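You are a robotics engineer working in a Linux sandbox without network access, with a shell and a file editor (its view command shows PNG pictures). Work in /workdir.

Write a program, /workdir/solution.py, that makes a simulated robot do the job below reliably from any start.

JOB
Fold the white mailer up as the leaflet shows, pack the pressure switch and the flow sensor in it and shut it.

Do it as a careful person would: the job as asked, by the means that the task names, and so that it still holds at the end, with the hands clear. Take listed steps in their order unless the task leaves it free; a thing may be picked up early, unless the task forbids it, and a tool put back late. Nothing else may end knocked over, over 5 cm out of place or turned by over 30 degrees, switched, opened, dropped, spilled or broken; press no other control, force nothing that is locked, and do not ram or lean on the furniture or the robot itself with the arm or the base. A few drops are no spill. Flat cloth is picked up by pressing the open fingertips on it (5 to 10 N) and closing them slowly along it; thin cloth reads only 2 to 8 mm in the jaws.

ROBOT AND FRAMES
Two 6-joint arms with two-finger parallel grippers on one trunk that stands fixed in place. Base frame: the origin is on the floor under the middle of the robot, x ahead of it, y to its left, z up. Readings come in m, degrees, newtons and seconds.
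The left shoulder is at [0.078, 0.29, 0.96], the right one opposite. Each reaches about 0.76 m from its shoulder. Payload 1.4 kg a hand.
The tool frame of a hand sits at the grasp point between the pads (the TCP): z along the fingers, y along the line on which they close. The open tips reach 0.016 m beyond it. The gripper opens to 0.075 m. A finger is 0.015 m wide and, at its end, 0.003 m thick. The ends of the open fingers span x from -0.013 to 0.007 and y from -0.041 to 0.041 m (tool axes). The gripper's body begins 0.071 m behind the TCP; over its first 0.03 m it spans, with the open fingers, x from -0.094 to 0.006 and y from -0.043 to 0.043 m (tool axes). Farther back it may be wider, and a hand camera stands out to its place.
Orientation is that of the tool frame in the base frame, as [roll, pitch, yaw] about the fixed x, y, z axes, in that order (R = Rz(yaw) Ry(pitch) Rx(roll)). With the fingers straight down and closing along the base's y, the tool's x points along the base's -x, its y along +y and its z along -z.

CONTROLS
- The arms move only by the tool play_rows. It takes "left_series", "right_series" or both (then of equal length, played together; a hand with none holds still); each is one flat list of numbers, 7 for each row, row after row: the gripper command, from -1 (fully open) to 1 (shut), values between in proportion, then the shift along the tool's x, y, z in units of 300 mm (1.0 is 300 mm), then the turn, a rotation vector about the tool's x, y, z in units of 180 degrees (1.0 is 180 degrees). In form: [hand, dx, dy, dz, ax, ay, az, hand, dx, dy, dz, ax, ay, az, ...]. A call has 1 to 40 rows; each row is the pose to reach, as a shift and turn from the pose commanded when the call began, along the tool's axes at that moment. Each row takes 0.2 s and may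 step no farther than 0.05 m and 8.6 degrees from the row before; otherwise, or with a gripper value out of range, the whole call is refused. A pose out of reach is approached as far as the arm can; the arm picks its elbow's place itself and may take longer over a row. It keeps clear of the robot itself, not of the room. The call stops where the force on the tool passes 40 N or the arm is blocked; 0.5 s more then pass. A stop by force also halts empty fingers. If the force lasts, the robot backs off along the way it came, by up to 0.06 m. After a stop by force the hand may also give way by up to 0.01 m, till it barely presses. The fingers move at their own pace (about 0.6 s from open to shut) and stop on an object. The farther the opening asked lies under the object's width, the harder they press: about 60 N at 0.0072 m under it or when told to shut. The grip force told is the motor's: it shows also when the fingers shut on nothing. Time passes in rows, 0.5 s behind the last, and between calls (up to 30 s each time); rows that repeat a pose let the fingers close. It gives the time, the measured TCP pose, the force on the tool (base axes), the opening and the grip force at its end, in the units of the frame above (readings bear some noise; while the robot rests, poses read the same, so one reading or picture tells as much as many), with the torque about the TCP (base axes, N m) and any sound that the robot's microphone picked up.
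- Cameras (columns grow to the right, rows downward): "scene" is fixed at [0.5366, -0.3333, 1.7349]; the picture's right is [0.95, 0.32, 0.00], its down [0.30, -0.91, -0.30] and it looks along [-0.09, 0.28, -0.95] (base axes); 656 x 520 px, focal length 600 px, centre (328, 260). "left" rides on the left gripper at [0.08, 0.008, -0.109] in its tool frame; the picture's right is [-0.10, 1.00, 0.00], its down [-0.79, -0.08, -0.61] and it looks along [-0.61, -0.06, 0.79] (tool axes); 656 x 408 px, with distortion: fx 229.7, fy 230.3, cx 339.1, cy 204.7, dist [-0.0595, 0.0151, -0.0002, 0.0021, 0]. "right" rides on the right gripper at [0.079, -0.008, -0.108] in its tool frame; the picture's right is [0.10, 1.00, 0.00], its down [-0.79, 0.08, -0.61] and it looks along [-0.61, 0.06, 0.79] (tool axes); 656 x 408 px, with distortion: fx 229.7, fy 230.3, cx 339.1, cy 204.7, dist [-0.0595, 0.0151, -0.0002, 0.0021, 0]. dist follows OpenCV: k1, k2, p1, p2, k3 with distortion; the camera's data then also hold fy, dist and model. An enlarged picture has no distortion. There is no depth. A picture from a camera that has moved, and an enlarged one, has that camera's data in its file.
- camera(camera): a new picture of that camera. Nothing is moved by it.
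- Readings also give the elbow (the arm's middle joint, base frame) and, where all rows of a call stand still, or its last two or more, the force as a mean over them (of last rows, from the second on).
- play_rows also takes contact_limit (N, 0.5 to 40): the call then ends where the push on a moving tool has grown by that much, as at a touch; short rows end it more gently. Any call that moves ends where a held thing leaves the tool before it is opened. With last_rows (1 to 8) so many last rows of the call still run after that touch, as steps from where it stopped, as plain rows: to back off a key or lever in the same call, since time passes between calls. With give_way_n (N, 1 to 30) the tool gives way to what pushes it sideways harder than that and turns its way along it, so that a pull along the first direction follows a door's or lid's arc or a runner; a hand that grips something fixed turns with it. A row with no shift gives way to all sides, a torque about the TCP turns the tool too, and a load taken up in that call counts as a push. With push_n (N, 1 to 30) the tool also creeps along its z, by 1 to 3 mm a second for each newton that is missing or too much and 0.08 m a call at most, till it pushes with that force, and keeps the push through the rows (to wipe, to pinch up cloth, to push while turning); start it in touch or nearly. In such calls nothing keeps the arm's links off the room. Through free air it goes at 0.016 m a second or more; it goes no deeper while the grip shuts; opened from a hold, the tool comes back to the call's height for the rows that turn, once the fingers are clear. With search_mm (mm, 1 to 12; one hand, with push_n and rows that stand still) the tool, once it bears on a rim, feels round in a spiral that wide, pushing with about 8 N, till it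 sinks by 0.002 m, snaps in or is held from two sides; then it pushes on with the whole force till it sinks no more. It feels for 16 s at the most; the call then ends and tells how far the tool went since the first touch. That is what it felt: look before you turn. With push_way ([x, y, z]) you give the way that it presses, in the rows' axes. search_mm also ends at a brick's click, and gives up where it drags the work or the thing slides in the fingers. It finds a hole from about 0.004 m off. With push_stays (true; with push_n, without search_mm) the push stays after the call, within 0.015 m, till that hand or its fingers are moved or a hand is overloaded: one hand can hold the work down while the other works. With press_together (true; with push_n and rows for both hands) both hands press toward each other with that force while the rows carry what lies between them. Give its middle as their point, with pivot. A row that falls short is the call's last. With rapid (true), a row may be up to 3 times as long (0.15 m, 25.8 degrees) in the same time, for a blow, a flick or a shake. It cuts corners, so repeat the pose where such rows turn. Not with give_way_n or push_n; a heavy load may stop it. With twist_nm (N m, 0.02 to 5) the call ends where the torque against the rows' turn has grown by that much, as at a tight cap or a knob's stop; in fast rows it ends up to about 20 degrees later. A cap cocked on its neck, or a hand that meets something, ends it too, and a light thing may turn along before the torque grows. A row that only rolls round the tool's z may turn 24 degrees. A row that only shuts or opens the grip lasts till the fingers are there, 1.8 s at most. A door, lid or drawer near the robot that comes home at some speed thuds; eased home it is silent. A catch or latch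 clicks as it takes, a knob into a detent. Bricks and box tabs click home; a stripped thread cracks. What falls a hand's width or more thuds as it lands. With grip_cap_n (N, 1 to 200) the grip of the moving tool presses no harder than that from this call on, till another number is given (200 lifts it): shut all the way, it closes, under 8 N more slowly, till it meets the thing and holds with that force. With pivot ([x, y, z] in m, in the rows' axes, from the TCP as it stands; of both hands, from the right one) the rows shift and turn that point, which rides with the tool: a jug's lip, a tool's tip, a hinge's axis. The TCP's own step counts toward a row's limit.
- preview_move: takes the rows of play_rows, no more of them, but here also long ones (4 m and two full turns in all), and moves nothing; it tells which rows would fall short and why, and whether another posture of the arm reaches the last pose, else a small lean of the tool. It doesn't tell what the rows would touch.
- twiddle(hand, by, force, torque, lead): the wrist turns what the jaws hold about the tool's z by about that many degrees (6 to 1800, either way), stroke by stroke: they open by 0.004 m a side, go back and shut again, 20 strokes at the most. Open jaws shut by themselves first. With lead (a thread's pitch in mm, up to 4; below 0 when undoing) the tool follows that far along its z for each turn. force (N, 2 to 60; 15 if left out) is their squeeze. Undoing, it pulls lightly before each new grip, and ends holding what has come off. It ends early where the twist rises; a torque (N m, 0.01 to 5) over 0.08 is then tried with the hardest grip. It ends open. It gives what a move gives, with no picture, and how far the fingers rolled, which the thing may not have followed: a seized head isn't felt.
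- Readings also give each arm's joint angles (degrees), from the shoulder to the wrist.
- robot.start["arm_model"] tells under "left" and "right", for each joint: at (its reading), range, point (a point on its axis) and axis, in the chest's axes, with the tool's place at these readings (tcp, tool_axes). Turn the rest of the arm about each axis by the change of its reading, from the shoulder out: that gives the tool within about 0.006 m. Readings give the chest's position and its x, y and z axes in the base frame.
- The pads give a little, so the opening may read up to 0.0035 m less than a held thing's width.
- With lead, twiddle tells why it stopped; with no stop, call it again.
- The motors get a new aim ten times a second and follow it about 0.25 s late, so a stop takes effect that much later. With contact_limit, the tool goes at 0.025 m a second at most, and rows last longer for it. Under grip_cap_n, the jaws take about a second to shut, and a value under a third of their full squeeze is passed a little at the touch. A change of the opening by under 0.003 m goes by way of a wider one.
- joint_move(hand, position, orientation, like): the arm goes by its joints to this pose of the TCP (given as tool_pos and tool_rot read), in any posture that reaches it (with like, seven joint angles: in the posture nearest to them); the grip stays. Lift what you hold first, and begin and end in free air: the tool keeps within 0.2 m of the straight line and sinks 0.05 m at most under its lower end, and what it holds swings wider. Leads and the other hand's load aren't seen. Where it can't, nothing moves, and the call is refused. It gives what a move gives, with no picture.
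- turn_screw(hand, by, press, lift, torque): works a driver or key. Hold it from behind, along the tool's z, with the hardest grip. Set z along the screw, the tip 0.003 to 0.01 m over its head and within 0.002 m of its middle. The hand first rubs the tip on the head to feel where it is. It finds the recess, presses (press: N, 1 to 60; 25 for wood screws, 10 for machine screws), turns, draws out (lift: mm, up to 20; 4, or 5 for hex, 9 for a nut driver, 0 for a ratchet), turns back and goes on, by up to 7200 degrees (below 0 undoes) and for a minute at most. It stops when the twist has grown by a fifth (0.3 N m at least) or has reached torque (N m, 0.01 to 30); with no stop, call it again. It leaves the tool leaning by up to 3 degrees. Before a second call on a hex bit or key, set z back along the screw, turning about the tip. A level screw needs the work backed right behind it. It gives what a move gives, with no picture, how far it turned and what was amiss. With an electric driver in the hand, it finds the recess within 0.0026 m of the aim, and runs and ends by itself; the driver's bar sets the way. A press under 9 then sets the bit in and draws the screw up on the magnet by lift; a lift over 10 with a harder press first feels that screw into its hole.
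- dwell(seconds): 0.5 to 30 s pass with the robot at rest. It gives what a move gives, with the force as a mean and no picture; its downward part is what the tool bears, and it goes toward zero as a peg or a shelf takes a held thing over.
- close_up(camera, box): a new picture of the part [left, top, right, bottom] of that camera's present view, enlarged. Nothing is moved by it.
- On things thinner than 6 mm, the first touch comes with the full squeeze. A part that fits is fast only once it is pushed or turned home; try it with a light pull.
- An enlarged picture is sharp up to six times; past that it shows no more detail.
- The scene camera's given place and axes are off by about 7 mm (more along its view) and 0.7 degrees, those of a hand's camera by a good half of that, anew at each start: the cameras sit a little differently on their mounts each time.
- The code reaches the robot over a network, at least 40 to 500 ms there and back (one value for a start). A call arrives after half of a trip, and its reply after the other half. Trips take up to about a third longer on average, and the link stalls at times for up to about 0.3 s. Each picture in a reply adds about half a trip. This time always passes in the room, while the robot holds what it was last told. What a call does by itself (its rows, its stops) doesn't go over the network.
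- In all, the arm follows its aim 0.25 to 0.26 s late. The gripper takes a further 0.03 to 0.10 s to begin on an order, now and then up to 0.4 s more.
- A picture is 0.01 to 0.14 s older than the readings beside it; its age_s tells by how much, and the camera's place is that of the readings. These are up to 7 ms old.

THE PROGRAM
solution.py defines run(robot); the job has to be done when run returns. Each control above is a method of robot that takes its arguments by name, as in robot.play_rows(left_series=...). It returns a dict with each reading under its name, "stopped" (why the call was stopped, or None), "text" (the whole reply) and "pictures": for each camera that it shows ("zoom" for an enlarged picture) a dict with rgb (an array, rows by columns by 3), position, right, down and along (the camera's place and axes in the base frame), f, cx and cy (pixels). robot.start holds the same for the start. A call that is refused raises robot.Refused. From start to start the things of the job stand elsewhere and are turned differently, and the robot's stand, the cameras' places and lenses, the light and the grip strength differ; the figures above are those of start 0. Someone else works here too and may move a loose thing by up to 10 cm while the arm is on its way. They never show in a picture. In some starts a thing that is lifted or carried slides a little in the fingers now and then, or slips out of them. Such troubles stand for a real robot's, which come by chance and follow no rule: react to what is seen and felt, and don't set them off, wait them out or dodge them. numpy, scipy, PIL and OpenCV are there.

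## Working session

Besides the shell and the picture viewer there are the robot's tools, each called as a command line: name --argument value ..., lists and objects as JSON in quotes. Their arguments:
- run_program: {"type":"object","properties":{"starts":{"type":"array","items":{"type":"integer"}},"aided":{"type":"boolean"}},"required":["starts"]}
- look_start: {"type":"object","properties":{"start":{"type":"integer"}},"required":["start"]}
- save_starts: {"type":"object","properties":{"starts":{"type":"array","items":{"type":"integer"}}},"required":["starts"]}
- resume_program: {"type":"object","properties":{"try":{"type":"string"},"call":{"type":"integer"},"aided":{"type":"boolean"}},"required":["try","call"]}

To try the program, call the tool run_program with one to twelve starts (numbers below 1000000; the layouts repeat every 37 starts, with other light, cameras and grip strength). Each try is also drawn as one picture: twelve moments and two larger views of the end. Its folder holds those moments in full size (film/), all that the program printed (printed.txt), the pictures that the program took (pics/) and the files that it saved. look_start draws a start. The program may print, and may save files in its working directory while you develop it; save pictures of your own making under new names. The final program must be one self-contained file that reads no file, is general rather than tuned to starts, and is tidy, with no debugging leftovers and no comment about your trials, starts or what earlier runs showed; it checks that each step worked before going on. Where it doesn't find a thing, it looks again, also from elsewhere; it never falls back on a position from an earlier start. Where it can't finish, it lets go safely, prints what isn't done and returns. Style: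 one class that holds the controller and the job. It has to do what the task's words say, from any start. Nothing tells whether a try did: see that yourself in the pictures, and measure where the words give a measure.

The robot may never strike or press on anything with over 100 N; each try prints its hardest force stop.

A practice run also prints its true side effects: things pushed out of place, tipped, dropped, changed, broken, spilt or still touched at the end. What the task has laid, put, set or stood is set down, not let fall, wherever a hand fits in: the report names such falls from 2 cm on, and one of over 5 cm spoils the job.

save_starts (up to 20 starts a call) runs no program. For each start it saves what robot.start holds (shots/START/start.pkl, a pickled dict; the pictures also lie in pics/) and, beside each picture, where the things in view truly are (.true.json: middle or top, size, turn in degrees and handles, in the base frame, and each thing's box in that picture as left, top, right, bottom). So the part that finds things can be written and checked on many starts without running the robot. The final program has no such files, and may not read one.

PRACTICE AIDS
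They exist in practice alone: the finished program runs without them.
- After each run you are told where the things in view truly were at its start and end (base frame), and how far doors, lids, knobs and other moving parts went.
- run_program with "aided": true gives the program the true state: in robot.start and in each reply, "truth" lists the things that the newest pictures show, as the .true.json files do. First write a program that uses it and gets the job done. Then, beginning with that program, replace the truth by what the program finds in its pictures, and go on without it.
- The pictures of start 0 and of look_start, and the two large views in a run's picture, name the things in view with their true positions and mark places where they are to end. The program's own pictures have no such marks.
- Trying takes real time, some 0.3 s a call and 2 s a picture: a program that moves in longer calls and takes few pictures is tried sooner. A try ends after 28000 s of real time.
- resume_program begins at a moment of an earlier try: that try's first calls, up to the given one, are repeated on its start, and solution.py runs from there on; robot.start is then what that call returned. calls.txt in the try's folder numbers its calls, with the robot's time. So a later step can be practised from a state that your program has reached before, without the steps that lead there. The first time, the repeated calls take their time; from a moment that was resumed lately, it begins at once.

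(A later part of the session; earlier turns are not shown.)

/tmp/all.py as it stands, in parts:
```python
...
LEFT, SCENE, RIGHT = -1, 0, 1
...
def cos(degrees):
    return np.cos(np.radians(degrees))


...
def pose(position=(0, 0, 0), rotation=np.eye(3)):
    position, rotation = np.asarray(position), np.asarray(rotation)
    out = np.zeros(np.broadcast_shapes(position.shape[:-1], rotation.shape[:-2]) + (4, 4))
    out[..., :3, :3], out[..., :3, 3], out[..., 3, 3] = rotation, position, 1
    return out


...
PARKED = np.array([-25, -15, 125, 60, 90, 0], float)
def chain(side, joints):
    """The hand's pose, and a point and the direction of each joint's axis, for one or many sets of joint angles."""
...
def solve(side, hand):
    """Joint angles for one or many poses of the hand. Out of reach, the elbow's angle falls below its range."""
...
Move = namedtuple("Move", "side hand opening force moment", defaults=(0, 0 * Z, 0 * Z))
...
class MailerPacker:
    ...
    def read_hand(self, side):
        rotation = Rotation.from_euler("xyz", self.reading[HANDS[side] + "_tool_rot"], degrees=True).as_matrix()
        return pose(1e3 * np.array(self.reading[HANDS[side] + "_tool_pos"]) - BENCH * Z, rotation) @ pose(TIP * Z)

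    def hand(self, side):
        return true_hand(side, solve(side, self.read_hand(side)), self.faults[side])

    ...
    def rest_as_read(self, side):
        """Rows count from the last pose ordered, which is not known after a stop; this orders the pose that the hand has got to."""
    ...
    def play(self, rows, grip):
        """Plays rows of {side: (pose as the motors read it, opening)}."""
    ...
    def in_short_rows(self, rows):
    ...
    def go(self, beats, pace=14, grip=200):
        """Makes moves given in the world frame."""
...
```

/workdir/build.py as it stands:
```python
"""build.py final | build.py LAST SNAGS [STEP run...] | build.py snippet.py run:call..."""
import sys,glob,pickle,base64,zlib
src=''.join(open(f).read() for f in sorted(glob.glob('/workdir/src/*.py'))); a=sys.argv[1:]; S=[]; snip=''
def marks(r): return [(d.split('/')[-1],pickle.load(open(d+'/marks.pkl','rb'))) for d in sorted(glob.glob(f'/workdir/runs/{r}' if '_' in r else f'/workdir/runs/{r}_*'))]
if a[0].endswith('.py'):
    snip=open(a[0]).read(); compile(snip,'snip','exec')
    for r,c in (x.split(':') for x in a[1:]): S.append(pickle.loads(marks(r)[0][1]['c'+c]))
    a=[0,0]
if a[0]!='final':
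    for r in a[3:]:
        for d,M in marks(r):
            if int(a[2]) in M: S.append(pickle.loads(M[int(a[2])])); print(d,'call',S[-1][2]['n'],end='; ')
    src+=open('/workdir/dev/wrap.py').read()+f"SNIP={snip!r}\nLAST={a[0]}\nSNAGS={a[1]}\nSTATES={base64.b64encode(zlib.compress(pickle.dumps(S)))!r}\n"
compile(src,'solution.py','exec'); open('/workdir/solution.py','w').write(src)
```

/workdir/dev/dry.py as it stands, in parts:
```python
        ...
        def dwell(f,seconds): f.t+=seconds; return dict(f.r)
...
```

```bash
cd /workdir && cat runs/117_*/out.txt
```

```text
   MOVED 42 pres [-58.  24.   0.]
rest 228.8 [  6.3  82.2  30.5  26.6  57.3 -46.4] [  6.3  82.   31.2  26.   57.5 -46.3] [4.2, 0.9, -1.9] None
lift 230.1 [  6.3  79.3  30.   29.8  57.3 -46.3] [  6.3  79.   30.2  30.1  57.4 -46.4] [-1.1, 0.3, -1.9] None
16 rows
  plan [  4.3  72.8  36.5  32.1  59.5 -43.3]
  plan [  2.2  66.7  42.7  34.   61.7 -40.3]
  plan [  0.1  60.5  48.9  36.   63.8 -37.2]
  plan [ -1.8  54.5  54.9  37.9  65.9 -34.3]
  plan [ -3.8  48.6  60.9  39.8  67.9 -31.4]
  plan [ -5.8  42.7  66.9  41.7  70.  -28.4]
  plan [ -7.7  37.   72.6  43.5  72.  -25.6]
  plan [ -9.7  31.   78.6  45.4  74.  -22.7]
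  plan [-11.6  25.3  84.4  47.2  76.  -19.9]
  plan [-13.5  19.6  90.1  49.   78.  -17.1]
  plan [-15.4  14.   95.8  50.8  80.  -14.3]
  plan [-17.3   8.3 101.6  52.6  81.9 -11.5]
  plan [-19.1   2.6 107.3  54.4  83.9  -8.7]
  plan [-21.   -3.1 113.   56.2  85.9  -5.9]
  plan [-23.   -9.1 119.   58.1  87.9  -2.9]
  plan [-25. -15. 125.  60.  90.  -0.]
2 231.3 [  2.3  66.5  42.4  33.4  61.6 -40.7] [  2.2  66.7  42.7  34.   61.7 -40.3] [-4.8, -0.7, 0.1] None
   ! 45 stopped stopped in row 2 (right hand): the arm was blocked; the comm
stopped in row 2 (right hand): the arm was blocked; the commanded pose is now the measured one
park 234.7 [ -1.8  55.1  55.1  36.8  65.5 -34.4] [ -1.8  55.2  54.8  37.1  65.4 -34.4] [-4.0, 0.7, -0.8] None
== end t=235 cpu=1
```

```bash
cd /workdir && cat > x.py <<'EOF'
p.rest_as_read(RIGHT); p.moves[RIGHT]=Move(RIGHT,p.hand(RIGHT))
def rep(*n): say(*n,p.reading['time_s'],np.delete(p.reading['right_joint angles'],2),p.reading['right_ft_force'])
h=p.moves[RIGHT].hand
p.go([Move(RIGHT,pose(30*Z)@h)]); rep('lift')
A=solve(RIGHT,p.orders[RIGHT])
def to(goal,n):
    for k in range(6):
        q=solve(RIGHT,p.orders[RIGHT]); m=max(1,int(round(n*np.abs(q-goal).max()/np.abs(A-PARKED).max())))
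        rows=[{RIGHT:(chain(RIGHT,x)[0],0)} for x in np.linspace(q,goal,m+1)[1:]]
        try:
            p.play(p.in_short_rows(rows),200); rep('ok',n,m); return
        except Snag as e:
            rep('FAIL',n,m,str(e)[:90]); n=40
for n in (36,28,23,19,16,16):
    to(PARKED,n); to(A,n)
EOF
python3 build.py x.py 113_start20:41
```

```text
(no output)
```

resume_program --try "113_start20" --call 150

```text
start 20: the program ran to its end; ended at 298 s after 17 calls; force stops 0; side effects: flow sensor on the floor; flow sensor was dropped, not set down; flow sensor was let fall 92 cm into its place; picture: runs/118_start20/film.png
truly, at the start (base frame, m): white mailer middle [0.482, 0.092, 0.741], turned -17.0 degrees; pressure switch middle [0.738, -0.186, 0.754], turned 65.0 degrees; white mailer inside top [0.483, 0.096, 0.743], turned -17.0 degrees; flow sensor middle [0.66, -0.141, 0.754], turned 55.0 degrees; white mailer front wall middle [0.459, 0.017, 0.741], turned to 0.0 degrees (shut 90.0, open 0.0); white mailer left front ear middle [0.361, 0.048, 0.741], turned to -0.0 degrees (shut 90.0, open 0.0); white mailer right front ear middle [0.557, -0.012, 0.741], turned to -0.0 degrees (shut 90.0, open 0.0); white mailer left lid wing middle [0.439, 0.269, 0.741], turned to 0.0 degrees (shut 90.0, open 0.0); white mailer left outer wall middle [0.375, 0.124, 0.741], turned to -0.0 degrees (shut 90.0, open 0.0); white mailer left wall top middle [0.346, 0.133, 0.741], turned to -0.0 degrees (shut 90.0, open 0.0); white mailer tuck flap middle [0.549, 0.312, 0.741], turned to -0.0 degrees (shut 90.0, open 0.0); white mailer left inner wall middle [0.317, 0.142, 0.741], turned to -0.0 degrees (shut 90.0, open 0.0); white mailer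 right outer wall middle [0.588, 0.06, 0.741], turned to -0.0 degrees (shut 90.0, open 0.0); white mailer left back ear middle [0.406, 0.196, 0.741], turned to 0.0 degrees (shut 90.0, open 0.0); mailer leaflet middle [0.704, 0.463, 0.873], turned -58.0 degrees; white mailer lid middle [0.527, 0.242, 0.741], turned to -0.0 degrees (shut 90.0, open 0.0)
truly, at the end (base frame, m): white mailer middle [0.482, 0.092, 0.741], turned -17.0 degrees; pressure switch middle [0.68, -0.162, 0.754], turned 68.0 degrees; white mailer inside top [0.483, 0.096, 0.743], turned -17.0 degrees; calibration tray middle [0.698, -0.165, 0.746], turned 61.0 degrees; white mailer right inner wall middle [0.646, 0.042, 0.741], turned to -0.0 degrees (shut 90.0, open 0.0); white mailer right front ear middle [0.557, -0.012, 0.741], turned to -0.0 degrees (shut 90.0, open 0.0); white mailer right wall top middle [0.617, 0.051, 0.741], turned to -0.0 degrees (shut 90.0, open 0.0); white mailer right outer wall middle [0.588, 0.06, 0.741], turned to -0.0 degrees (shut 90.0, open 0.0); white mailer left lid wing middle [0.439, 0.269, 0.741], turned to 0.0 degrees (shut 90.0, open 0.0); white mailer left back ear middle [0.406, 0.196, 0.741], turned to 0.0 degrees (shut 90.0, open 0.0); white mailer left inner wall middle [0.317, 0.142, 0.741], turned to -0.0 degrees (shut 90.0, open 0.0); white mailer front wall middle [0.459, 0.017, 0.741], turned to 0.0 degrees (shut 90.0, open 0.0); white mailer left wall top middle [0.346, 0.133, 0.741], turned to -0.0 degrees (shut 90.0, open 0.0); white mailer right back ear middle [0.602, 0.136, 0.741], turned to 0.0 degrees (shut 90.0, open 0.0); white mailer left outer wall middle [0.375, 0.124, 0.741], turned to -0.0 degrees (shut 90.0, open 0.0); white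 mailer tuck flap middle [0.549, 0.312, 0.741], turned to -0.0 degrees (shut 90.0, open 0.0)
truly, parts that move: white mailer front wall turns from 90 (shut) to 0 (open) degrees: 0 at the start, 0 to 0 on the way, 0 at the end; white mailer left front ear turns from 90 (shut) to 0 (open) degrees: -0 at the start, -0 to -0 on the way, -0 at the end; white mailer right front ear turns from 90 (shut) to 0 (open) degrees: -0 at the start, -0 to -0 on the way, -0 at the end; white mailer left lid wing turns from 90 (shut) to 0 (open) degrees: 0 at the start, 0 to 0 on the way, 0 at the end; white mailer left outer wall turns from 90 (shut) to 0 (open) degrees: -0 at the start, -0 to -0 on the way, -0 at the end; white mailer left wall top turns from 90 (shut) to 0 (open) degrees: -0 at the start, -0 to -0 on the way, -0 at the end; white mailer tuck flap turns from 90 (shut) to 0 (open) degrees: -0 at the start, -0 to -0 on the way, -0 at the end; white mailer left inner wall turns from 90 (shut) to 0 (open) degrees: -0 at the start, -0 to -0 on the way, -0 at the end
```

```bash
cd /workdir && cat runs/118_*/out.txt
```

```text
lift 230.2 [  6.4  80.4  27.6  31.6  57.3 -46.3] [-1.5, 0.2, 1.3]
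ok 36 36 238.1 [-25.1 -14.9 125.   59.5  89.8  -0.4] [0.5, -0.2, 0.0]
ok 36 36 246.1 [  6.4  79.   30.9  30.3  57.8 -45.9] [4.7, 0.3, -0.8]
ok 28 28 252.5 [-24.9 -14.8 124.4  60.   89.8  -0.2] [1.7, -1.0, 0.8]
   ! 47 stopped stopped in row 28 (right hand): the arm was blocked; the com
FAIL 28 28 stopped in row 28 (right hand): the arm was blocked; the commanded pose is now the measure 261.1 [  6.4  83.   25.2  35.5  57.8 -45.9] [4.6, 1.4, -2.1]
ok 40 1 262.0 [  6.4  78.8  30.7  29.9  57.7 -46.2] [-6.5, 0.4, 1.7]
ok 23 23 267.4 [-24.8 -14.6 125.4  59.4  89.7   0. ] [-0.4, 0.6, -1.8]
ok 23 23 272.7 [  6.3  80.9  27.9  32.8  57.6 -46. ] [3.3, 0.2, 0.6]
ok 19 19 277.2 [-25.2 -15.2 124.9  60.4  89.9  -0.5] [-0.6, 0.3, -1.6]
ok 19 19 281.7 [  6.3  79.3  31.6  30.9  57.8 -46.2] [3.3, 1.5, -0.3]
ok 16 16 285.7 [-2.480e+01 -1.470e+01  1.252e+02  5.990e+01  8.980e+01  1.000e-01] [-0.4, -0.4, -2.0]
ok 16 16 289.6 [  6.3  79.9  29.7  32.1  57.7 -46. ] [-2.4, 0.5, 0.3]
ok 16 16 293.5 [-25.1 -15.2 125.5  59.8  89.8  -0.3] [-0.2, 0.4, -2.4]
ok 16 16 297.4 [  6.4  80.2  29.   32.3  57.6 -46.2] [-3.0, -0.1, 0.6]
== end t=297 cpu=1
```

```bash
cd /workdir && cat > x.py <<'EOF'
np.set_printoptions(suppress=True)
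p.rest_as_read(RIGHT); p.moves[RIGHT]=Move(RIGHT,p.hand(RIGHT))
def rep(*n): say(*n,p.reading['time_s'],(np.delete(p.reading['right_joint angles'],2)-solve(RIGHT,p.orders[RIGHT])).round(1),(solve(RIGHT,p.read_hand(RIGHT))-solve(RIGHT,p.orders[RIGHT])).round(1)[1:4],p.reading['right_ft_force'])
h=p.moves[RIGHT].hand
p.go([Move(RIGHT,pose(30*Z)@h)]); rep('lift')
A=solve(RIGHT,p.orders[RIGHT])
def to(goal,n,o=0):
    for k in range(6):
        q=solve(RIGHT,p.orders[RIGHT]); m=max(1,int(round(n*np.abs(q-goal).max()/np.abs(A-PARKED).max())))
        rows=[{RIGHT:(chain(RIGHT,x)[0],o)} for x in np.linspace(q,goal,m+1)[1:]]
        try:
            p.play(p.in_short_rows(rows),200); rep('ok',n,m); return
        except Snag as e:
            rep('FAIL',n,m,str(e)[:90]); n=40
for s in (0,0.15,0.3,0.6,1):
    to(A+s*(PARKED-A),20)
    for k in range(5): p.reading=p.robot.dwell(seconds=0.5+0.07*k); rep('  dwell',s)
EOF
python3 build.py x.py 113_start20:41
```

```text
(no output)
```

resume_program --try "113_start20" --call 150

```text
start 20: the program ran to its end; ended at 272 s after 32 calls; force stops 0; side effects: flow sensor on the floor; flow sensor was dropped, not set down; flow sensor was let fall 92 cm into its place; picture: runs/119_start20/film.png
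truly, at the start (base frame, m): white mailer middle [0.482, 0.092, 0.741], turned -17.0 degrees; pressure switch middle [0.738, -0.186, 0.754], turned 65.0 degrees; white mailer inside top [0.483, 0.096, 0.743], turned -17.0 degrees; flow sensor middle [0.66, -0.141, 0.754], turned 55.0 degrees; white mailer front wall middle [0.459, 0.017, 0.741], turned to 0.0 degrees (shut 90.0, open 0.0); white mailer left front ear middle [0.361, 0.048, 0.741], turned to -0.0 degrees (shut 90.0, open 0.0); white mailer right front ear middle [0.557, -0.012, 0.741], turned to -0.0 degrees (shut 90.0, open 0.0); white mailer left lid wing middle [0.439, 0.269, 0.741], turned to 0.0 degrees (shut 90.0, open 0.0); white mailer left outer wall middle [0.375, 0.124, 0.741], turned to -0.0 degrees (shut 90.0, open 0.0); white mailer left wall top middle [0.346, 0.133, 0.741], turned to -0.0 degrees (shut 90.0, open 0.0); white mailer tuck flap middle [0.549, 0.312, 0.741], turned to -0.0 degrees (shut 90.0, open 0.0); white mailer left inner wall middle [0.317, 0.142, 0.741], turned to -0.0 degrees (shut 90.0, open 0.0); white mailer right outer wall middle [0.588, 0.06, 0.741], turned to -0.0 degrees (shut 90.0, open 0.0); white mailer left back ear middle [0.406, 0.196, 0.741], turned to 0.0 degrees (shut 90.0, open 0.0); mailer leaflet middle [0.704, 0.463, 0.873], turned -58.0 degrees; white mailer lid middle [0.527, 0.242, 0.741], turned to -0.0 degrees (shut 90.0, open 0.0)
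truly, at the end (base frame, m): white mailer middle [0.482, 0.092, 0.741], turned -17.0 degrees; pressure switch middle [0.68, -0.162, 0.754], turned 68.0 degrees; white mailer inside top [0.483, 0.096, 0.743], turned -17.0 degrees; white mailer left lid wing middle [0.439, 0.269, 0.741], turned to 0.0 degrees (shut 90.0, open 0.0); white mailer left back ear middle [0.406, 0.196, 0.741], turned to 0.0 degrees (shut 90.0, open 0.0); white mailer left inner wall middle [0.317, 0.142, 0.741], turned to -0.0 degrees (shut 90.0, open 0.0); white mailer left wall top middle [0.346, 0.133, 0.741], turned to -0.0 degrees (shut 90.0, open 0.0); white mailer left outer wall middle [0.375, 0.124, 0.741], turned to -0.0 degrees (shut 90.0, open 0.0); white mailer tuck flap middle [0.549, 0.312, 0.741], turned to -0.0 degrees (shut 90.0, open 0.0); white mailer lid middle [0.527, 0.242, 0.741], turned to -0.0 degrees (shut 90.0, open 0.0); white mailer back wall middle [0.505, 0.168, 0.741], turned to -0.0 degrees (shut 90.0, open 0.0); white mailer left front ear middle [0.361, 0.048, 0.741], turned to -0.0 degrees (shut 90.0, open 0.0)
truly, parts that move: white mailer front wall turns from 90 (shut) to 0 (open) degrees: 0 at the start, 0 to 0 on the way, 0 at the end; white mailer left front ear turns from 90 (shut) to 0 (open) degrees: -0 at the start, -0 to -0 on the way, -0 at the end; white mailer right front ear turns from 90 (shut) to 0 (open) degrees: -0 at the start, -0 to -0 on the way, -0 at the end; white mailer left lid wing turns from 90 (shut) to 0 (open) degrees: 0 at the start, 0 to 0 on the way, 0 at the end; white mailer left outer wall turns from 90 (shut) to 0 (open) degrees: -0 at the start, -0 to -0 on the way, -0 at the end; white mailer left wall top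 turns from 90 (shut) to 0 (open) degrees: -0 at the start, -0 to -0 on the way, -0 at the end; white mailer tuck flap turns from 90 (shut) to 0 (open) degrees: -0 at the start, -0 to -0 on the way, -0 at the end; white mailer left inner wall turns from 90 (shut) to 0 (open) degrees: -0 at the start, -0 to -0 on the way, -0 at the end
```

```bash
cd /workdir && cat runs/119_*/out.txt
```

```text
lift 230.2 [-0.   0.7 -0.8  0.2 -0.1 -0. ] [ 0.7 -1.   0.3] [-1.6, 0.3, -1.5]
ok 20 1 231.1 [-0.   0.6 -0.7  0.2 -0.1  0.1] [ 0.6 -0.7  0.1] [4.9, 0.2, -0.7]
  dwell 0 232.3 [-0.   0.6 -0.7  0.2 -0.1  0.1] [ 0.6 -0.7  0.1] [4.6, 0.4, -1.5]
  dwell 0 233.6 [-0.   0.6 -0.7  0.2 -0.1  0.1] [ 0.4 -0.4 -0. ] [4.3, 1.2, -0.3]
  dwell 0 234.9 [-0.   0.6 -0.7  0.2 -0.1 -0. ] [ 0.4 -0.4 -0. ] [4.3, 0.3, -1.1]
  dwell 0 236.3 [-0.   0.6 -0.7  0.2 -0.1 -0. ] [ 0.4 -0.4 -0. ] [4.1, 0.0, -0.6]
  dwell 0 237.8 [-0.   0.6 -0.7  0.2 -0.1 -0. ] [ 0.4 -0.4 -0. ] [3.9, 0.8, -1.2]
ok 20 3 239.1 [-0.   0.4 -0.9 -0.7 -0.2 -0.4] [ 0.3 -0.9 -0.7] [-4.3, -0.5, -0.7]
  dwell 0.15 240.3 [-0.   0.5 -1.   0.2 -0.3 -0.4] [ 0.5 -1.1  0.2] [-6.5, 0.6, 0.2]
  dwell 0.15 241.6 [-0.   0.5 -1.3  0.2 -0.2 -0.4] [ 0.4 -1.1  0.1] [-5.9, 0.1, 0.5]
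  dwell 0.15 242.9 [-0.   0.5 -1.3  0.2 -0.2 -0.4] [ 0.5 -1.2  0.1] [-5.4, -0.7, -0.5]
  dwell 0.15 244.3 [-0.   0.6 -1.3  0.2 -0.2 -0.4] [ 0.5 -1.2  0.1] [-4.4, -0.1, -0.1]
  dwell 0.15 245.9 [-0.   0.6 -1.3  0.2 -0.2 -0.4] [ 0.5 -1.2  0.1] [-3.9, 0.2, 0.3]
ok 20 3 247.2 [-0.   1.1 -1.3  0.6 -0.3 -0.5] [ 1.  -1.1  0.5] [-1.2, 0.8, -2.2]
  dwell 0.3 248.4 [-0.1  1.1 -1.6  0.6 -0.3 -0.3] [ 1.1 -1.5  0.6] [-0.7, 0.6, -1.7]
  dwell 0.3 249.7 [-0.1  1.1 -1.6  0.6 -0.3 -0.3] [ 1.1 -1.6  0.6] [-0.7, 0.4, -1.1]
  dwell 0.3 251.0 [-0.1  1.1 -1.7  0.6 -0.3 -0.3] [ 1.  -1.5  0.6] [-0.5, 0.2, -2.4]
  dwell 0.3 252.4 [-0.1  1.1 -1.7  0.6 -0.3 -0.3] [ 1.1 -1.5  0.4] [0.0, -0.5, -1.2]
  dwell 0.3 253.9 [-0.1  1.1 -1.7  0.6 -0.3 -0.3] [ 1.1 -1.7  0.6] [0.4, -0.3, 0.0]
ok 20 6 255.8 [ 0.2  0.7 -1.4  0.4 -0.4 -0.1] [ 0.7 -1.4  0.4] [3.8, -0.3, 0.9]
  dwell 0.6 257.0 [ 0.2  0.7 -1.4  0.4 -0.4 -0.1] [ 0.7 -1.3  0.3] [2.2, -1.2, 0.1]
  dwell 0.6 258.3 [ 0.2  0.7 -1.4  0.4 -0.4 -0.1] [ 0.7 -1.3  0.3] [2.1, -0.9, -0.6]
  dwell 0.6 259.6 [ 0.2  0.7 -1.4  0.4 -0.4 -0.1] [ 0.7 -1.3  0.3] [1.5, -0.4, 0.2]
  dwell 0.6 261.0 [ 0.2  0.7 -1.3  0.4 -0.4 -0.1] [ 0.7 -1.3  0.3] [1.9, -1.3, -0.1]
  dwell 0.6 262.5 [ 0.2  0.7 -1.3  0.4 -0.4 -0.1] [ 0.6 -1.3  0.3] [2.5, -0.8, -0.7]
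ok 20 8 264.9 [ 0.2  0.3 -0.4 -0.3 -0.2 -0.1] [ 0.4 -0.4 -0.3] [2.1, -1.0, 0.4]
  dwell 1 266.1 [ 0.2  0.3 -0.3 -0.3 -0.2 -0.2] [ 0.3 -0.3 -0.3] [0.9, -1.2, 0.4]
  dwell 1 267.4 [ 0.2  0.3 -0.3 -0.3 -0.2 -0.2] [ 0.3 -0.3 -0.3] [1.7, -0.4, 0.7]
  dwell 1 268.7 [ 0.2  0.3 -0.3 -0.3 -0.2 -0.2] [ 0.3 -0.3 -0.3] [1.5, -0.5, 0.4]
  dwell 1 270.1 [ 0.2  0.3 -0.3 -0.3 -0.2 -0.2] [ 0.4 -0.3 -0.2] [1.6, 0.1, -0.4]
  dwell 1 271.6 [ 0.2  0.3 -0.3 -0.3 -0.2 -0.2] [ 0.4 -0.3 -0.3] [0.4, -0.5, 0.4]
== end t=272 cpu=0
```

```bash
cd /workdir && cat > x.py <<'EOF'
np.set_printoptions(suppress=True)
p.rest_as_read(RIGHT); p.moves[RIGHT]=Move(RIGHT,p.hand(RIGHT))
h=p.moves[RIGHT].hand
p.go([Move(RIGHT,pose(60*Z)@h)])
A=solve(RIGHT,p.orders[RIGHT])
def to(goal,prof,o=0):
    out=''
    for k in range(6):
        q=solve(RIGHT,p.orders[RIGHT])
        rows=[{RIGHT:(chain(RIGHT,q+s*(goal-q))[0],o)} for s in prof]
        t=p.reading['time_s']
        try:
            rows=p.in_short_rows(rows); p.play(rows,200); return out+'%.1f/%.1f'%(np.abs(np.delete(p.reading['right_joint angles'],2)-goal).max(),p.reading['time_s']-t-0.2*len(rows))
        except Snag as e:
            out+='X'
B=A+0.25*(PARKED-A)
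lin=lambda n:np.linspace(0,1,n+1)[1:]
ease=lambda n:(1-np.cos(np.pi*lin(n)))/2
for name,pf,o in (('abrupt',lambda n:lin(n),0),('abrupt open',lambda n:lin(n),30),('repeat',lambda n:np.r_[lin(n),1,1],0),('ease',lambda n:ease(int(n*1.6)),0),('slow',lambda n:lin(2*n),0)):
    res=[]
    for k in range(4): res+=[to(B,pf(4),o),to(PARKED,pf(12),o),to(B,pf(12),o),to(A,pf(4),o),'|']
    say(name,*res)
EOF
python3 build.py x.py 113_start20:41
```

```text
(no output)
```

resume_program --try "113_start20" --call 150

```text
start 20: the program ran to its end; ended at 478 s after 91 calls; force stops 0; side effects: flow sensor on the floor; flow sensor was dropped, not set down; flow sensor was let fall 92 cm into its place; picture: runs/120_start20/film.png
truly, at the start (base frame, m): white mailer middle [0.482, 0.092, 0.741], turned -17.0 degrees; pressure switch middle [0.738, -0.186, 0.754], turned 65.0 degrees; white mailer inside top [0.483, 0.096, 0.743], turned -17.0 degrees; flow sensor middle [0.66, -0.141, 0.754], turned 55.0 degrees; white mailer front wall middle [0.459, 0.017, 0.741], turned to 0.0 degrees (shut 90.0, open 0.0); white mailer left front ear middle [0.361, 0.048, 0.741], turned to -0.0 degrees (shut 90.0, open 0.0); white mailer right front ear middle [0.557, -0.012, 0.741], turned to -0.0 degrees (shut 90.0, open 0.0); white mailer left lid wing middle [0.439, 0.269, 0.741], turned to 0.0 degrees (shut 90.0, open 0.0); white mailer left outer wall middle [0.375, 0.124, 0.741], turned to -0.0 degrees (shut 90.0, open 0.0); white mailer left wall top middle [0.346, 0.133, 0.741], turned to -0.0 degrees (shut 90.0, open 0.0); white mailer tuck flap middle [0.549, 0.312, 0.741], turned to -0.0 degrees (shut 90.0, open 0.0); white mailer left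 inner wall middle [0.317, 0.142, 0.741], turned to -0.0 degrees (shut 90.0, open 0.0); white mailer right outer wall middle [0.588, 0.06, 0.741], turned to -0.0 degrees (shut 90.0, open 0.0); white mailer left back ear middle [0.406, 0.196, 0.741], turned to 0.0 degrees (shut 90.0, open 0.0); mailer leaflet middle [0.704, 0.463, 0.873], turned -58.0 degrees; white mailer lid middle [0.527, 0.242, 0.741], turned to -0.0 degrees (shut 90.0, open 0.0)
truly, at the end (base frame, m): white mailer middle [0.482, 0.092, 0.741], turned -17.0 degrees; pressure switch middle [0.68, -0.162, 0.754], turned 68.0 degrees; white mailer inside top [0.483, 0.096, 0.743], turned -17.0 degrees; calibration tray middle [0.698, -0.165, 0.746], turned 61.0 degrees; white mailer right front ear middle [0.557, -0.012, 0.741], turned to -0.0 degrees (shut 90.0, open 0.0); white mailer right inner wall middle [0.646, 0.042, 0.741], turned to -0.0 degrees (shut 90.0, open 0.0); white mailer right wall top middle [0.617, 0.051, 0.741], turned to -0.0 degrees (shut 90.0, open 0.0); white mailer right outer wall middle [0.588, 0.06, 0.741], turned to -0.0 degrees (shut 90.0, open 0.0); white mailer left lid wing middle [0.439, 0.269, 0.741], turned to 0.0 degrees (shut 90.0, open 0.0); white mailer left back ear middle [0.406, 0.196, 0.741], turned to 0.0 degrees (shut 90.0, open 0.0); white mailer left inner wall middle [0.317, 0.142, 0.741], turned to -0.0 degrees (shut 90.0, open 0.0); white mailer left wall top middle [0.346, 0.133, 0.741], turned to -0.0 degrees (shut 90.0, open 0.0); white mailer front wall middle [0.459, 0.017, 0.741], turned to 0.0 degrees (shut 90.0, open 0.0); white mailer left outer wall middle [0.375, 0.124, 0.741], turned to -0.0 degrees (shut 90.0, open 0.0); white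 mailer right back ear middle [0.602, 0.136, 0.741], turned to 0.0 degrees (shut 90.0, open 0.0); white mailer tuck flap middle [0.549, 0.312, 0.741], turned to -0.0 degrees (shut 90.0, open 0.0)
truly, parts that move: white mailer front wall turns from 90 (shut) to 0 (open) degrees: 0 at the start, 0 to 0 on the way, 0 at the end; white mailer left front ear turns from 90 (shut) to 0 (open) degrees: -0 at the start, -0 to -0 on the way, -0 at the end; white mailer right front ear turns from 90 (shut) to 0 (open) degrees: -0 at the start, -0 to -0 on the way, -0 at the end; white mailer left lid wing turns from 90 (shut) to 0 (open) degrees: 0 at the start, 0 to 0 on the way, 0 at the end; white mailer left outer wall turns from 90 (shut) to 0 (open) degrees: -0 at the start, -0 to -0 on the way, -0 at the end; white mailer left wall top turns from 90 (shut) to 0 (open) degrees: -0 at the start, -0 to -0 on the way, -0 at the end; white mailer tuck flap turns from 90 (shut) to 0 (open) degrees: -0 at the start, -0 to -0 on the way, -0 at the end; white mailer left inner wall turns from 90 (shut) to 0 (open) degrees: -0 at the start, -0 to -0 on the way, -0 at the end
```

```bash
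cd /workdir && cat runs/120_*/out.txt; grep -h "blocked\|force on" runs/1[01]*/out.txt | wc -l; grep -c "blocked\|force on" runs/1[01]*/out.txt | grep -v ":0"
```

```text
   ! 44 stopped stopped in row 4 (right hand): the arm was blocked; the comm
abrupt X0.3/0.8 0.8/0.8 1.1/0.7 6.4/0.8 | 1.8/0.7 0.6/0.7 0.5/0.8 2.9/0.7 | 0.9/0.7 0.6/0.7 0.5/0.9 1.1/0.9 | 0.9/0.9 1.0/0.8 1.7/0.7 3.5/0.7 |
abrupt open 2.5/0.7 0.5/0.8 0.6/0.9 4.6/0.7 | 1.6/0.7 0.8/0.7 1.4/0.7 2.3/0.7 | 1.7/0.9 0.3/0.7 1.0/0.7 2.2/0.9 | 2.7/0.7 0.4/0.7 1.6/0.8 4.6/0.7 |
repeat 2.2/0.7 0.8/0.7 0.7/0.9 6.4/0.8 | 1.7/0.7 0.7/0.7 0.6/0.7 3.9/0.7 | 2.0/0.7 0.3/0.7 0.7/0.8 2.1/0.7 | 1.2/0.7 1.1/0.7 0.7/0.7 7.4/0.7 |
ease 2.3/0.8 0.6/0.7 0.6/0.7 0.8/0.9 | 1.0/0.8 0.4/0.7 0.6/0.7 1.2/0.7 | 1.7/0.7 0.4/0.8 0.7/0.7 1.0/0.7 | 1.2/0.7 0.4/0.8 0.7/0.7 2.0/0.7 |
   ! 118 stopped stopped in row 8 (right hand): the arm was blocked; the comm
   ! 122 stopped stopped in row 8 (right hand): the arm was blocked; the comm
slow 1.0/0.8 0.4/0.7 0.5/0.8 0.5/0.7 | 0.5/0.9 0.6/0.7 0.7/0.7 X1.4/0.8 | X0.6/0.7 0.4/0.8 0.7/0.7 3.7/0.7 | 2.1/0.7 0.8/0.7 0.6/0.8 2.4/0.8 |
== end t=478 cpu=1
72
runs/100_start3/out.txt:2
runs/102_start0/out.txt:4
runs/102_start14/out.txt:6
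runs/102_start25/out.txt:4
runs/102_start36/out.txt:6
runs/103_start0/out.txt:2
runs/107_start1/out.txt:6
runs/107_start14/out.txt:2
runs/107_start17/out.txt:4
runs/107_start25/out.txt:6
runs/107_start33/out.txt:6
runs/107_start4/out.txt:2
runs/110_start1/out.txt:2
runs/110_start10/out.txt:4
runs/110_start14/out.txt:2
runs/110_start20/out.txt:2
runs/110_start4/out.txt:2
runs/112_start20/out.txt:2
runs/113_start20/out.txt:2
runs/116_start20/out.txt:2
runs/117_start20/out.txt:2
runs/118_start20/out.txt:2
```

```bash
cd /workdir && cat > x.py <<'EOF'
np.set_printoptions(suppress=True)
p.rest_as_read(RIGHT); p.moves[RIGHT]=Move(RIGHT,p.hand(RIGHT))
h=p.moves[RIGHT].hand
p.go([Move(RIGHT,pose(60*Z)@h)])
A=solve(RIGHT,p.orders[RIGHT]); say(A.round(),h[:3,3].round())
def to(goal,prof,o=0):
    out=''
    for k in range(6):
        q=solve(RIGHT,p.orders[RIGHT])
        rows=[{RIGHT:(chain(RIGHT,q+s*(goal-q))[0],o)} for s in prof]
        try:
            rows=p.in_short_rows(rows); p.play(rows,200); return out+'%.1f'%(np.abs(np.delete(p.reading['right_joint angles'],2)-goal).max())
        except Snag as e:
            out+='X' if 'blocked' in str(e) else '['+str(e)[11:17]+str(e)[70:78]+str(np.delete(p.reading['right_joint angles'],2).round())+']'
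lin=lambda n:np.linspace(0,1,n+1)[1:]
for j3 in (48,42,37,33,29):
    d=j3-A[2]; Q=A+(0,-d/2,d,-d/2,0,0); B=Q+0.2*(PARKED-Q); res=[]
    for k in range(4): to(B,lin(4)); res+=[to(Q,np.r_[lin(4),[1]*12]),'>',to(PARKED,lin(16)),'|']; to(B,lin(14))
    say(j3,*res)
EOF
python3 build.py x.py 113_start20:41
```

```text
(no output)
```

resume_program --try "113_start20" --call 150

```text
start 20: the program ran to its end; ended at 517 s after 97 calls; force stops 4, the hardest at 163 N; side effects: flow sensor on the floor; flow sensor was dropped, not set down; flow sensor was let fall 92 cm into its place; picture: runs/121_start20/film.png
truly, at the start (base frame, m): white mailer middle [0.482, 0.092, 0.741], turned -17.0 degrees; pressure switch middle [0.738, -0.186, 0.754], turned 65.0 degrees; white mailer inside top [0.483, 0.096, 0.743], turned -17.0 degrees; flow sensor middle [0.66, -0.141, 0.754], turned 55.0 degrees; white mailer front wall middle [0.459, 0.017, 0.741], turned to 0.0 degrees (shut 90.0, open 0.0); white mailer left front ear middle [0.361, 0.048, 0.741], turned to -0.0 degrees (shut 90.0, open 0.0); white mailer right front ear middle [0.557, -0.012, 0.741], turned to -0.0 degrees (shut 90.0, open 0.0); white mailer left lid wing middle [0.439, 0.269, 0.741], turned to 0.0 degrees (shut 90.0, open 0.0); white mailer left outer wall middle [0.375, 0.124, 0.741], turned to -0.0 degrees (shut 90.0, open 0.0); white mailer left wall top middle [0.346, 0.133, 0.741], turned to -0.0 degrees (shut 90.0, open 0.0); white mailer tuck flap middle [0.549, 0.312, 0.741], turned to -0.0 degrees (shut 90.0, open 0.0); white mailer left inner wall middle [0.317, 0.142, 0.741], turned to -0.0 degrees (shut 90.0, open 0.0); white mailer right outer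 wall middle [0.588, 0.06, 0.741], turned to -0.0 degrees (shut 90.0, open 0.0); white mailer left back ear middle [0.406, 0.196, 0.741], turned to 0.0 degrees (shut 90.0, open 0.0); mailer leaflet middle [0.704, 0.463, 0.873], turned -58.0 degrees; white mailer lid middle [0.527, 0.242, 0.741], turned to -0.0 degrees (shut 90.0, open 0.0)
truly, at the end (base frame, m): white mailer middle [0.482, 0.092, 0.741], turned -17.0 degrees; pressure switch middle [0.68, -0.162, 0.754], turned 68.0 degrees; white mailer inside top [0.483, 0.096, 0.743], turned -17.0 degrees; calibration tray middle [0.698, -0.165, 0.746], turned 61.0 degrees; white mailer right front ear middle [0.557, -0.012, 0.741], turned to -0.0 degrees (shut 90.0, open 0.0); white mailer left lid wing middle [0.439, 0.269, 0.741], turned to 0.0 degrees (shut 90.0, open 0.0); white mailer left back ear middle [0.406, 0.196, 0.741], turned to 0.0 degrees (shut 90.0, open 0.0); white mailer left inner wall middle [0.317, 0.142, 0.741], turned to -0.0 degrees (shut 90.0, open 0.0); white mailer right inner wall middle [0.646, 0.042, 0.741], turned to -0.0 degrees (shut 90.0, open 0.0); white mailer left wall top middle [0.346, 0.133, 0.741], turned to -0.0 degrees (shut 90.0, open 0.0); white mailer right wall top middle [0.617, 0.051, 0.741], turned to -0.0 degrees (shut 90.0, open 0.0); white mailer right outer wall middle [0.588, 0.06, 0.741], turned to -0.0 degrees (shut 90.0, open 0.0); white mailer left outer wall middle [0.375, 0.124, 0.741], turned to -0.0 degrees (shut 90.0, open 0.0); white mailer front wall middle [0.459, 0.017, 0.741], turned to 0.0 degrees (shut 90.0, open 0.0); white mailer tuck flap middle [0.549, 0.312, 0.741], turned to -0.0 degrees (shut 90.0, open 0.0); white mailer lid middle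 [0.527, 0.242, 0.741], turned to -0.0 degrees (shut 90.0, open 0.0)
truly, parts that move: white mailer front wall turns from 90 (shut) to 0 (open) degrees: 0 at the start, 0 to 0 on the way, 0 at the end; white mailer left front ear turns from 90 (shut) to 0 (open) degrees: -0 at the start, -0 to -0 on the way, -0 at the end; white mailer right front ear turns from 90 (shut) to 0 (open) degrees: -0 at the start, -0 to -0 on the way, -0 at the end; white mailer left lid wing turns from 90 (shut) to 0 (open) degrees: 0 at the start, 0 to 0 on the way, 0 at the end; white mailer left outer wall turns from 90 (shut) to 0 (open) degrees: -0 at the start, -0 to -0 on the way, -0 at the end; white mailer left wall top turns from 90 (shut) to 0 (open) degrees: -0 at the start, -0 to -0 on the way, -0 at the end; white mailer tuck flap turns from 90 (shut) to 0 (open) degrees: -0 at the start, -0 to -0 on the way, -0 at the end; white mailer left inner wall turns from 90 (shut) to 0 (open) degrees: -0 at the start, -0 to -0 on the way, -0 at the end
```

```bash
cd /workdir && grep -v '   !' runs/121_*/out.txt; cat runs/113_start20/out.txt | tail -12 | cut -c1-200
```

```text
[  6.  79.  25.  37.  57. -46.] [ 702. -154.   25.]
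48 0.5 > 0.9 | 0.9 > 0.6 | 1.5 > 0.3 | 1.4 > 0.7 |
42 0.8 > 0.6 | 0.6 > 0.3 | 0.5 > 0.8 | 1.1 > 0.7 |
37 1.2 > 0.7 | 1.0 > 0.7 | 0.8 > 0.3 | 2.0 > 0.7 |
33 2.5 > 0.9 | 0.8 > 1.0 | 2.9 > [row 16 at 135 [-25. -14. 124.  58.  90.  -1.]]0.2 | 1.9 > 0.4 |
29 13.4 > [row 16 at 142 [-23. -11. 121.  56.  89.  -2.]]0.2 | 2.4 > [row 16 at 163 [-32. -23. 142.  29.  92.  -9.]]0.4 | 0.8 > [row 16 at 134 [-24. -12. 122.  57.  89.  -2.]]0.4 | 1.3 > 1.4 |
== end t=517 cpu=1
pressure switch [ 734. -185.    4.] 65 far True
    135 [ 734. -185.   27.] [ 1.  2. -1.] o0.0 [-6. -1.  6.] tray(698 -165 6 y61 t0) sens(251 -386 -730 y-25 t0) swit(738 -186 14 y65 t0)
    137 [ 734. -185.   27.] [-1.  5. -4.] o0.0 [ 2. -1.  9.] tray(698 -165 6 y61 t0) sens(251 -386 -730 y-25 t0) swit(738 -185 14 y65 t0)
   MOVED 138 pres [-57.  24.   0.]
    139 [ 674. -163.   27.] [-2.  6. -3.] o0.0 [ 3. -0.  6.] tray(698 -165 6 y61 t0) sens(251 -386 -730 y-25 t0) swit(681 -162 14 y68 t0)
    141 [ 674. -163.   74.] [-0.  1. -1.] o0.0 [ 3.  1. -2.] tray(698 -165 6 y61 t0) sens(251 -386 -730 y-25 t0) swit(680 -162 14 y68 t0)
SNAG the jaws missed the pressure switch
   ! 152 stopped stopped in row 16 (right hand): the force on the tool passed
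SNAG stopped in row 16 (right hand): the force on the tool passed its limit at 136 N (the readings are from after the stop); the commanded pose is now the measured one
pressure switch [ 678. -162.    4.] 68 far False
SNAG the jaws missed the pressure switch
== end t=248 cpu=52
```

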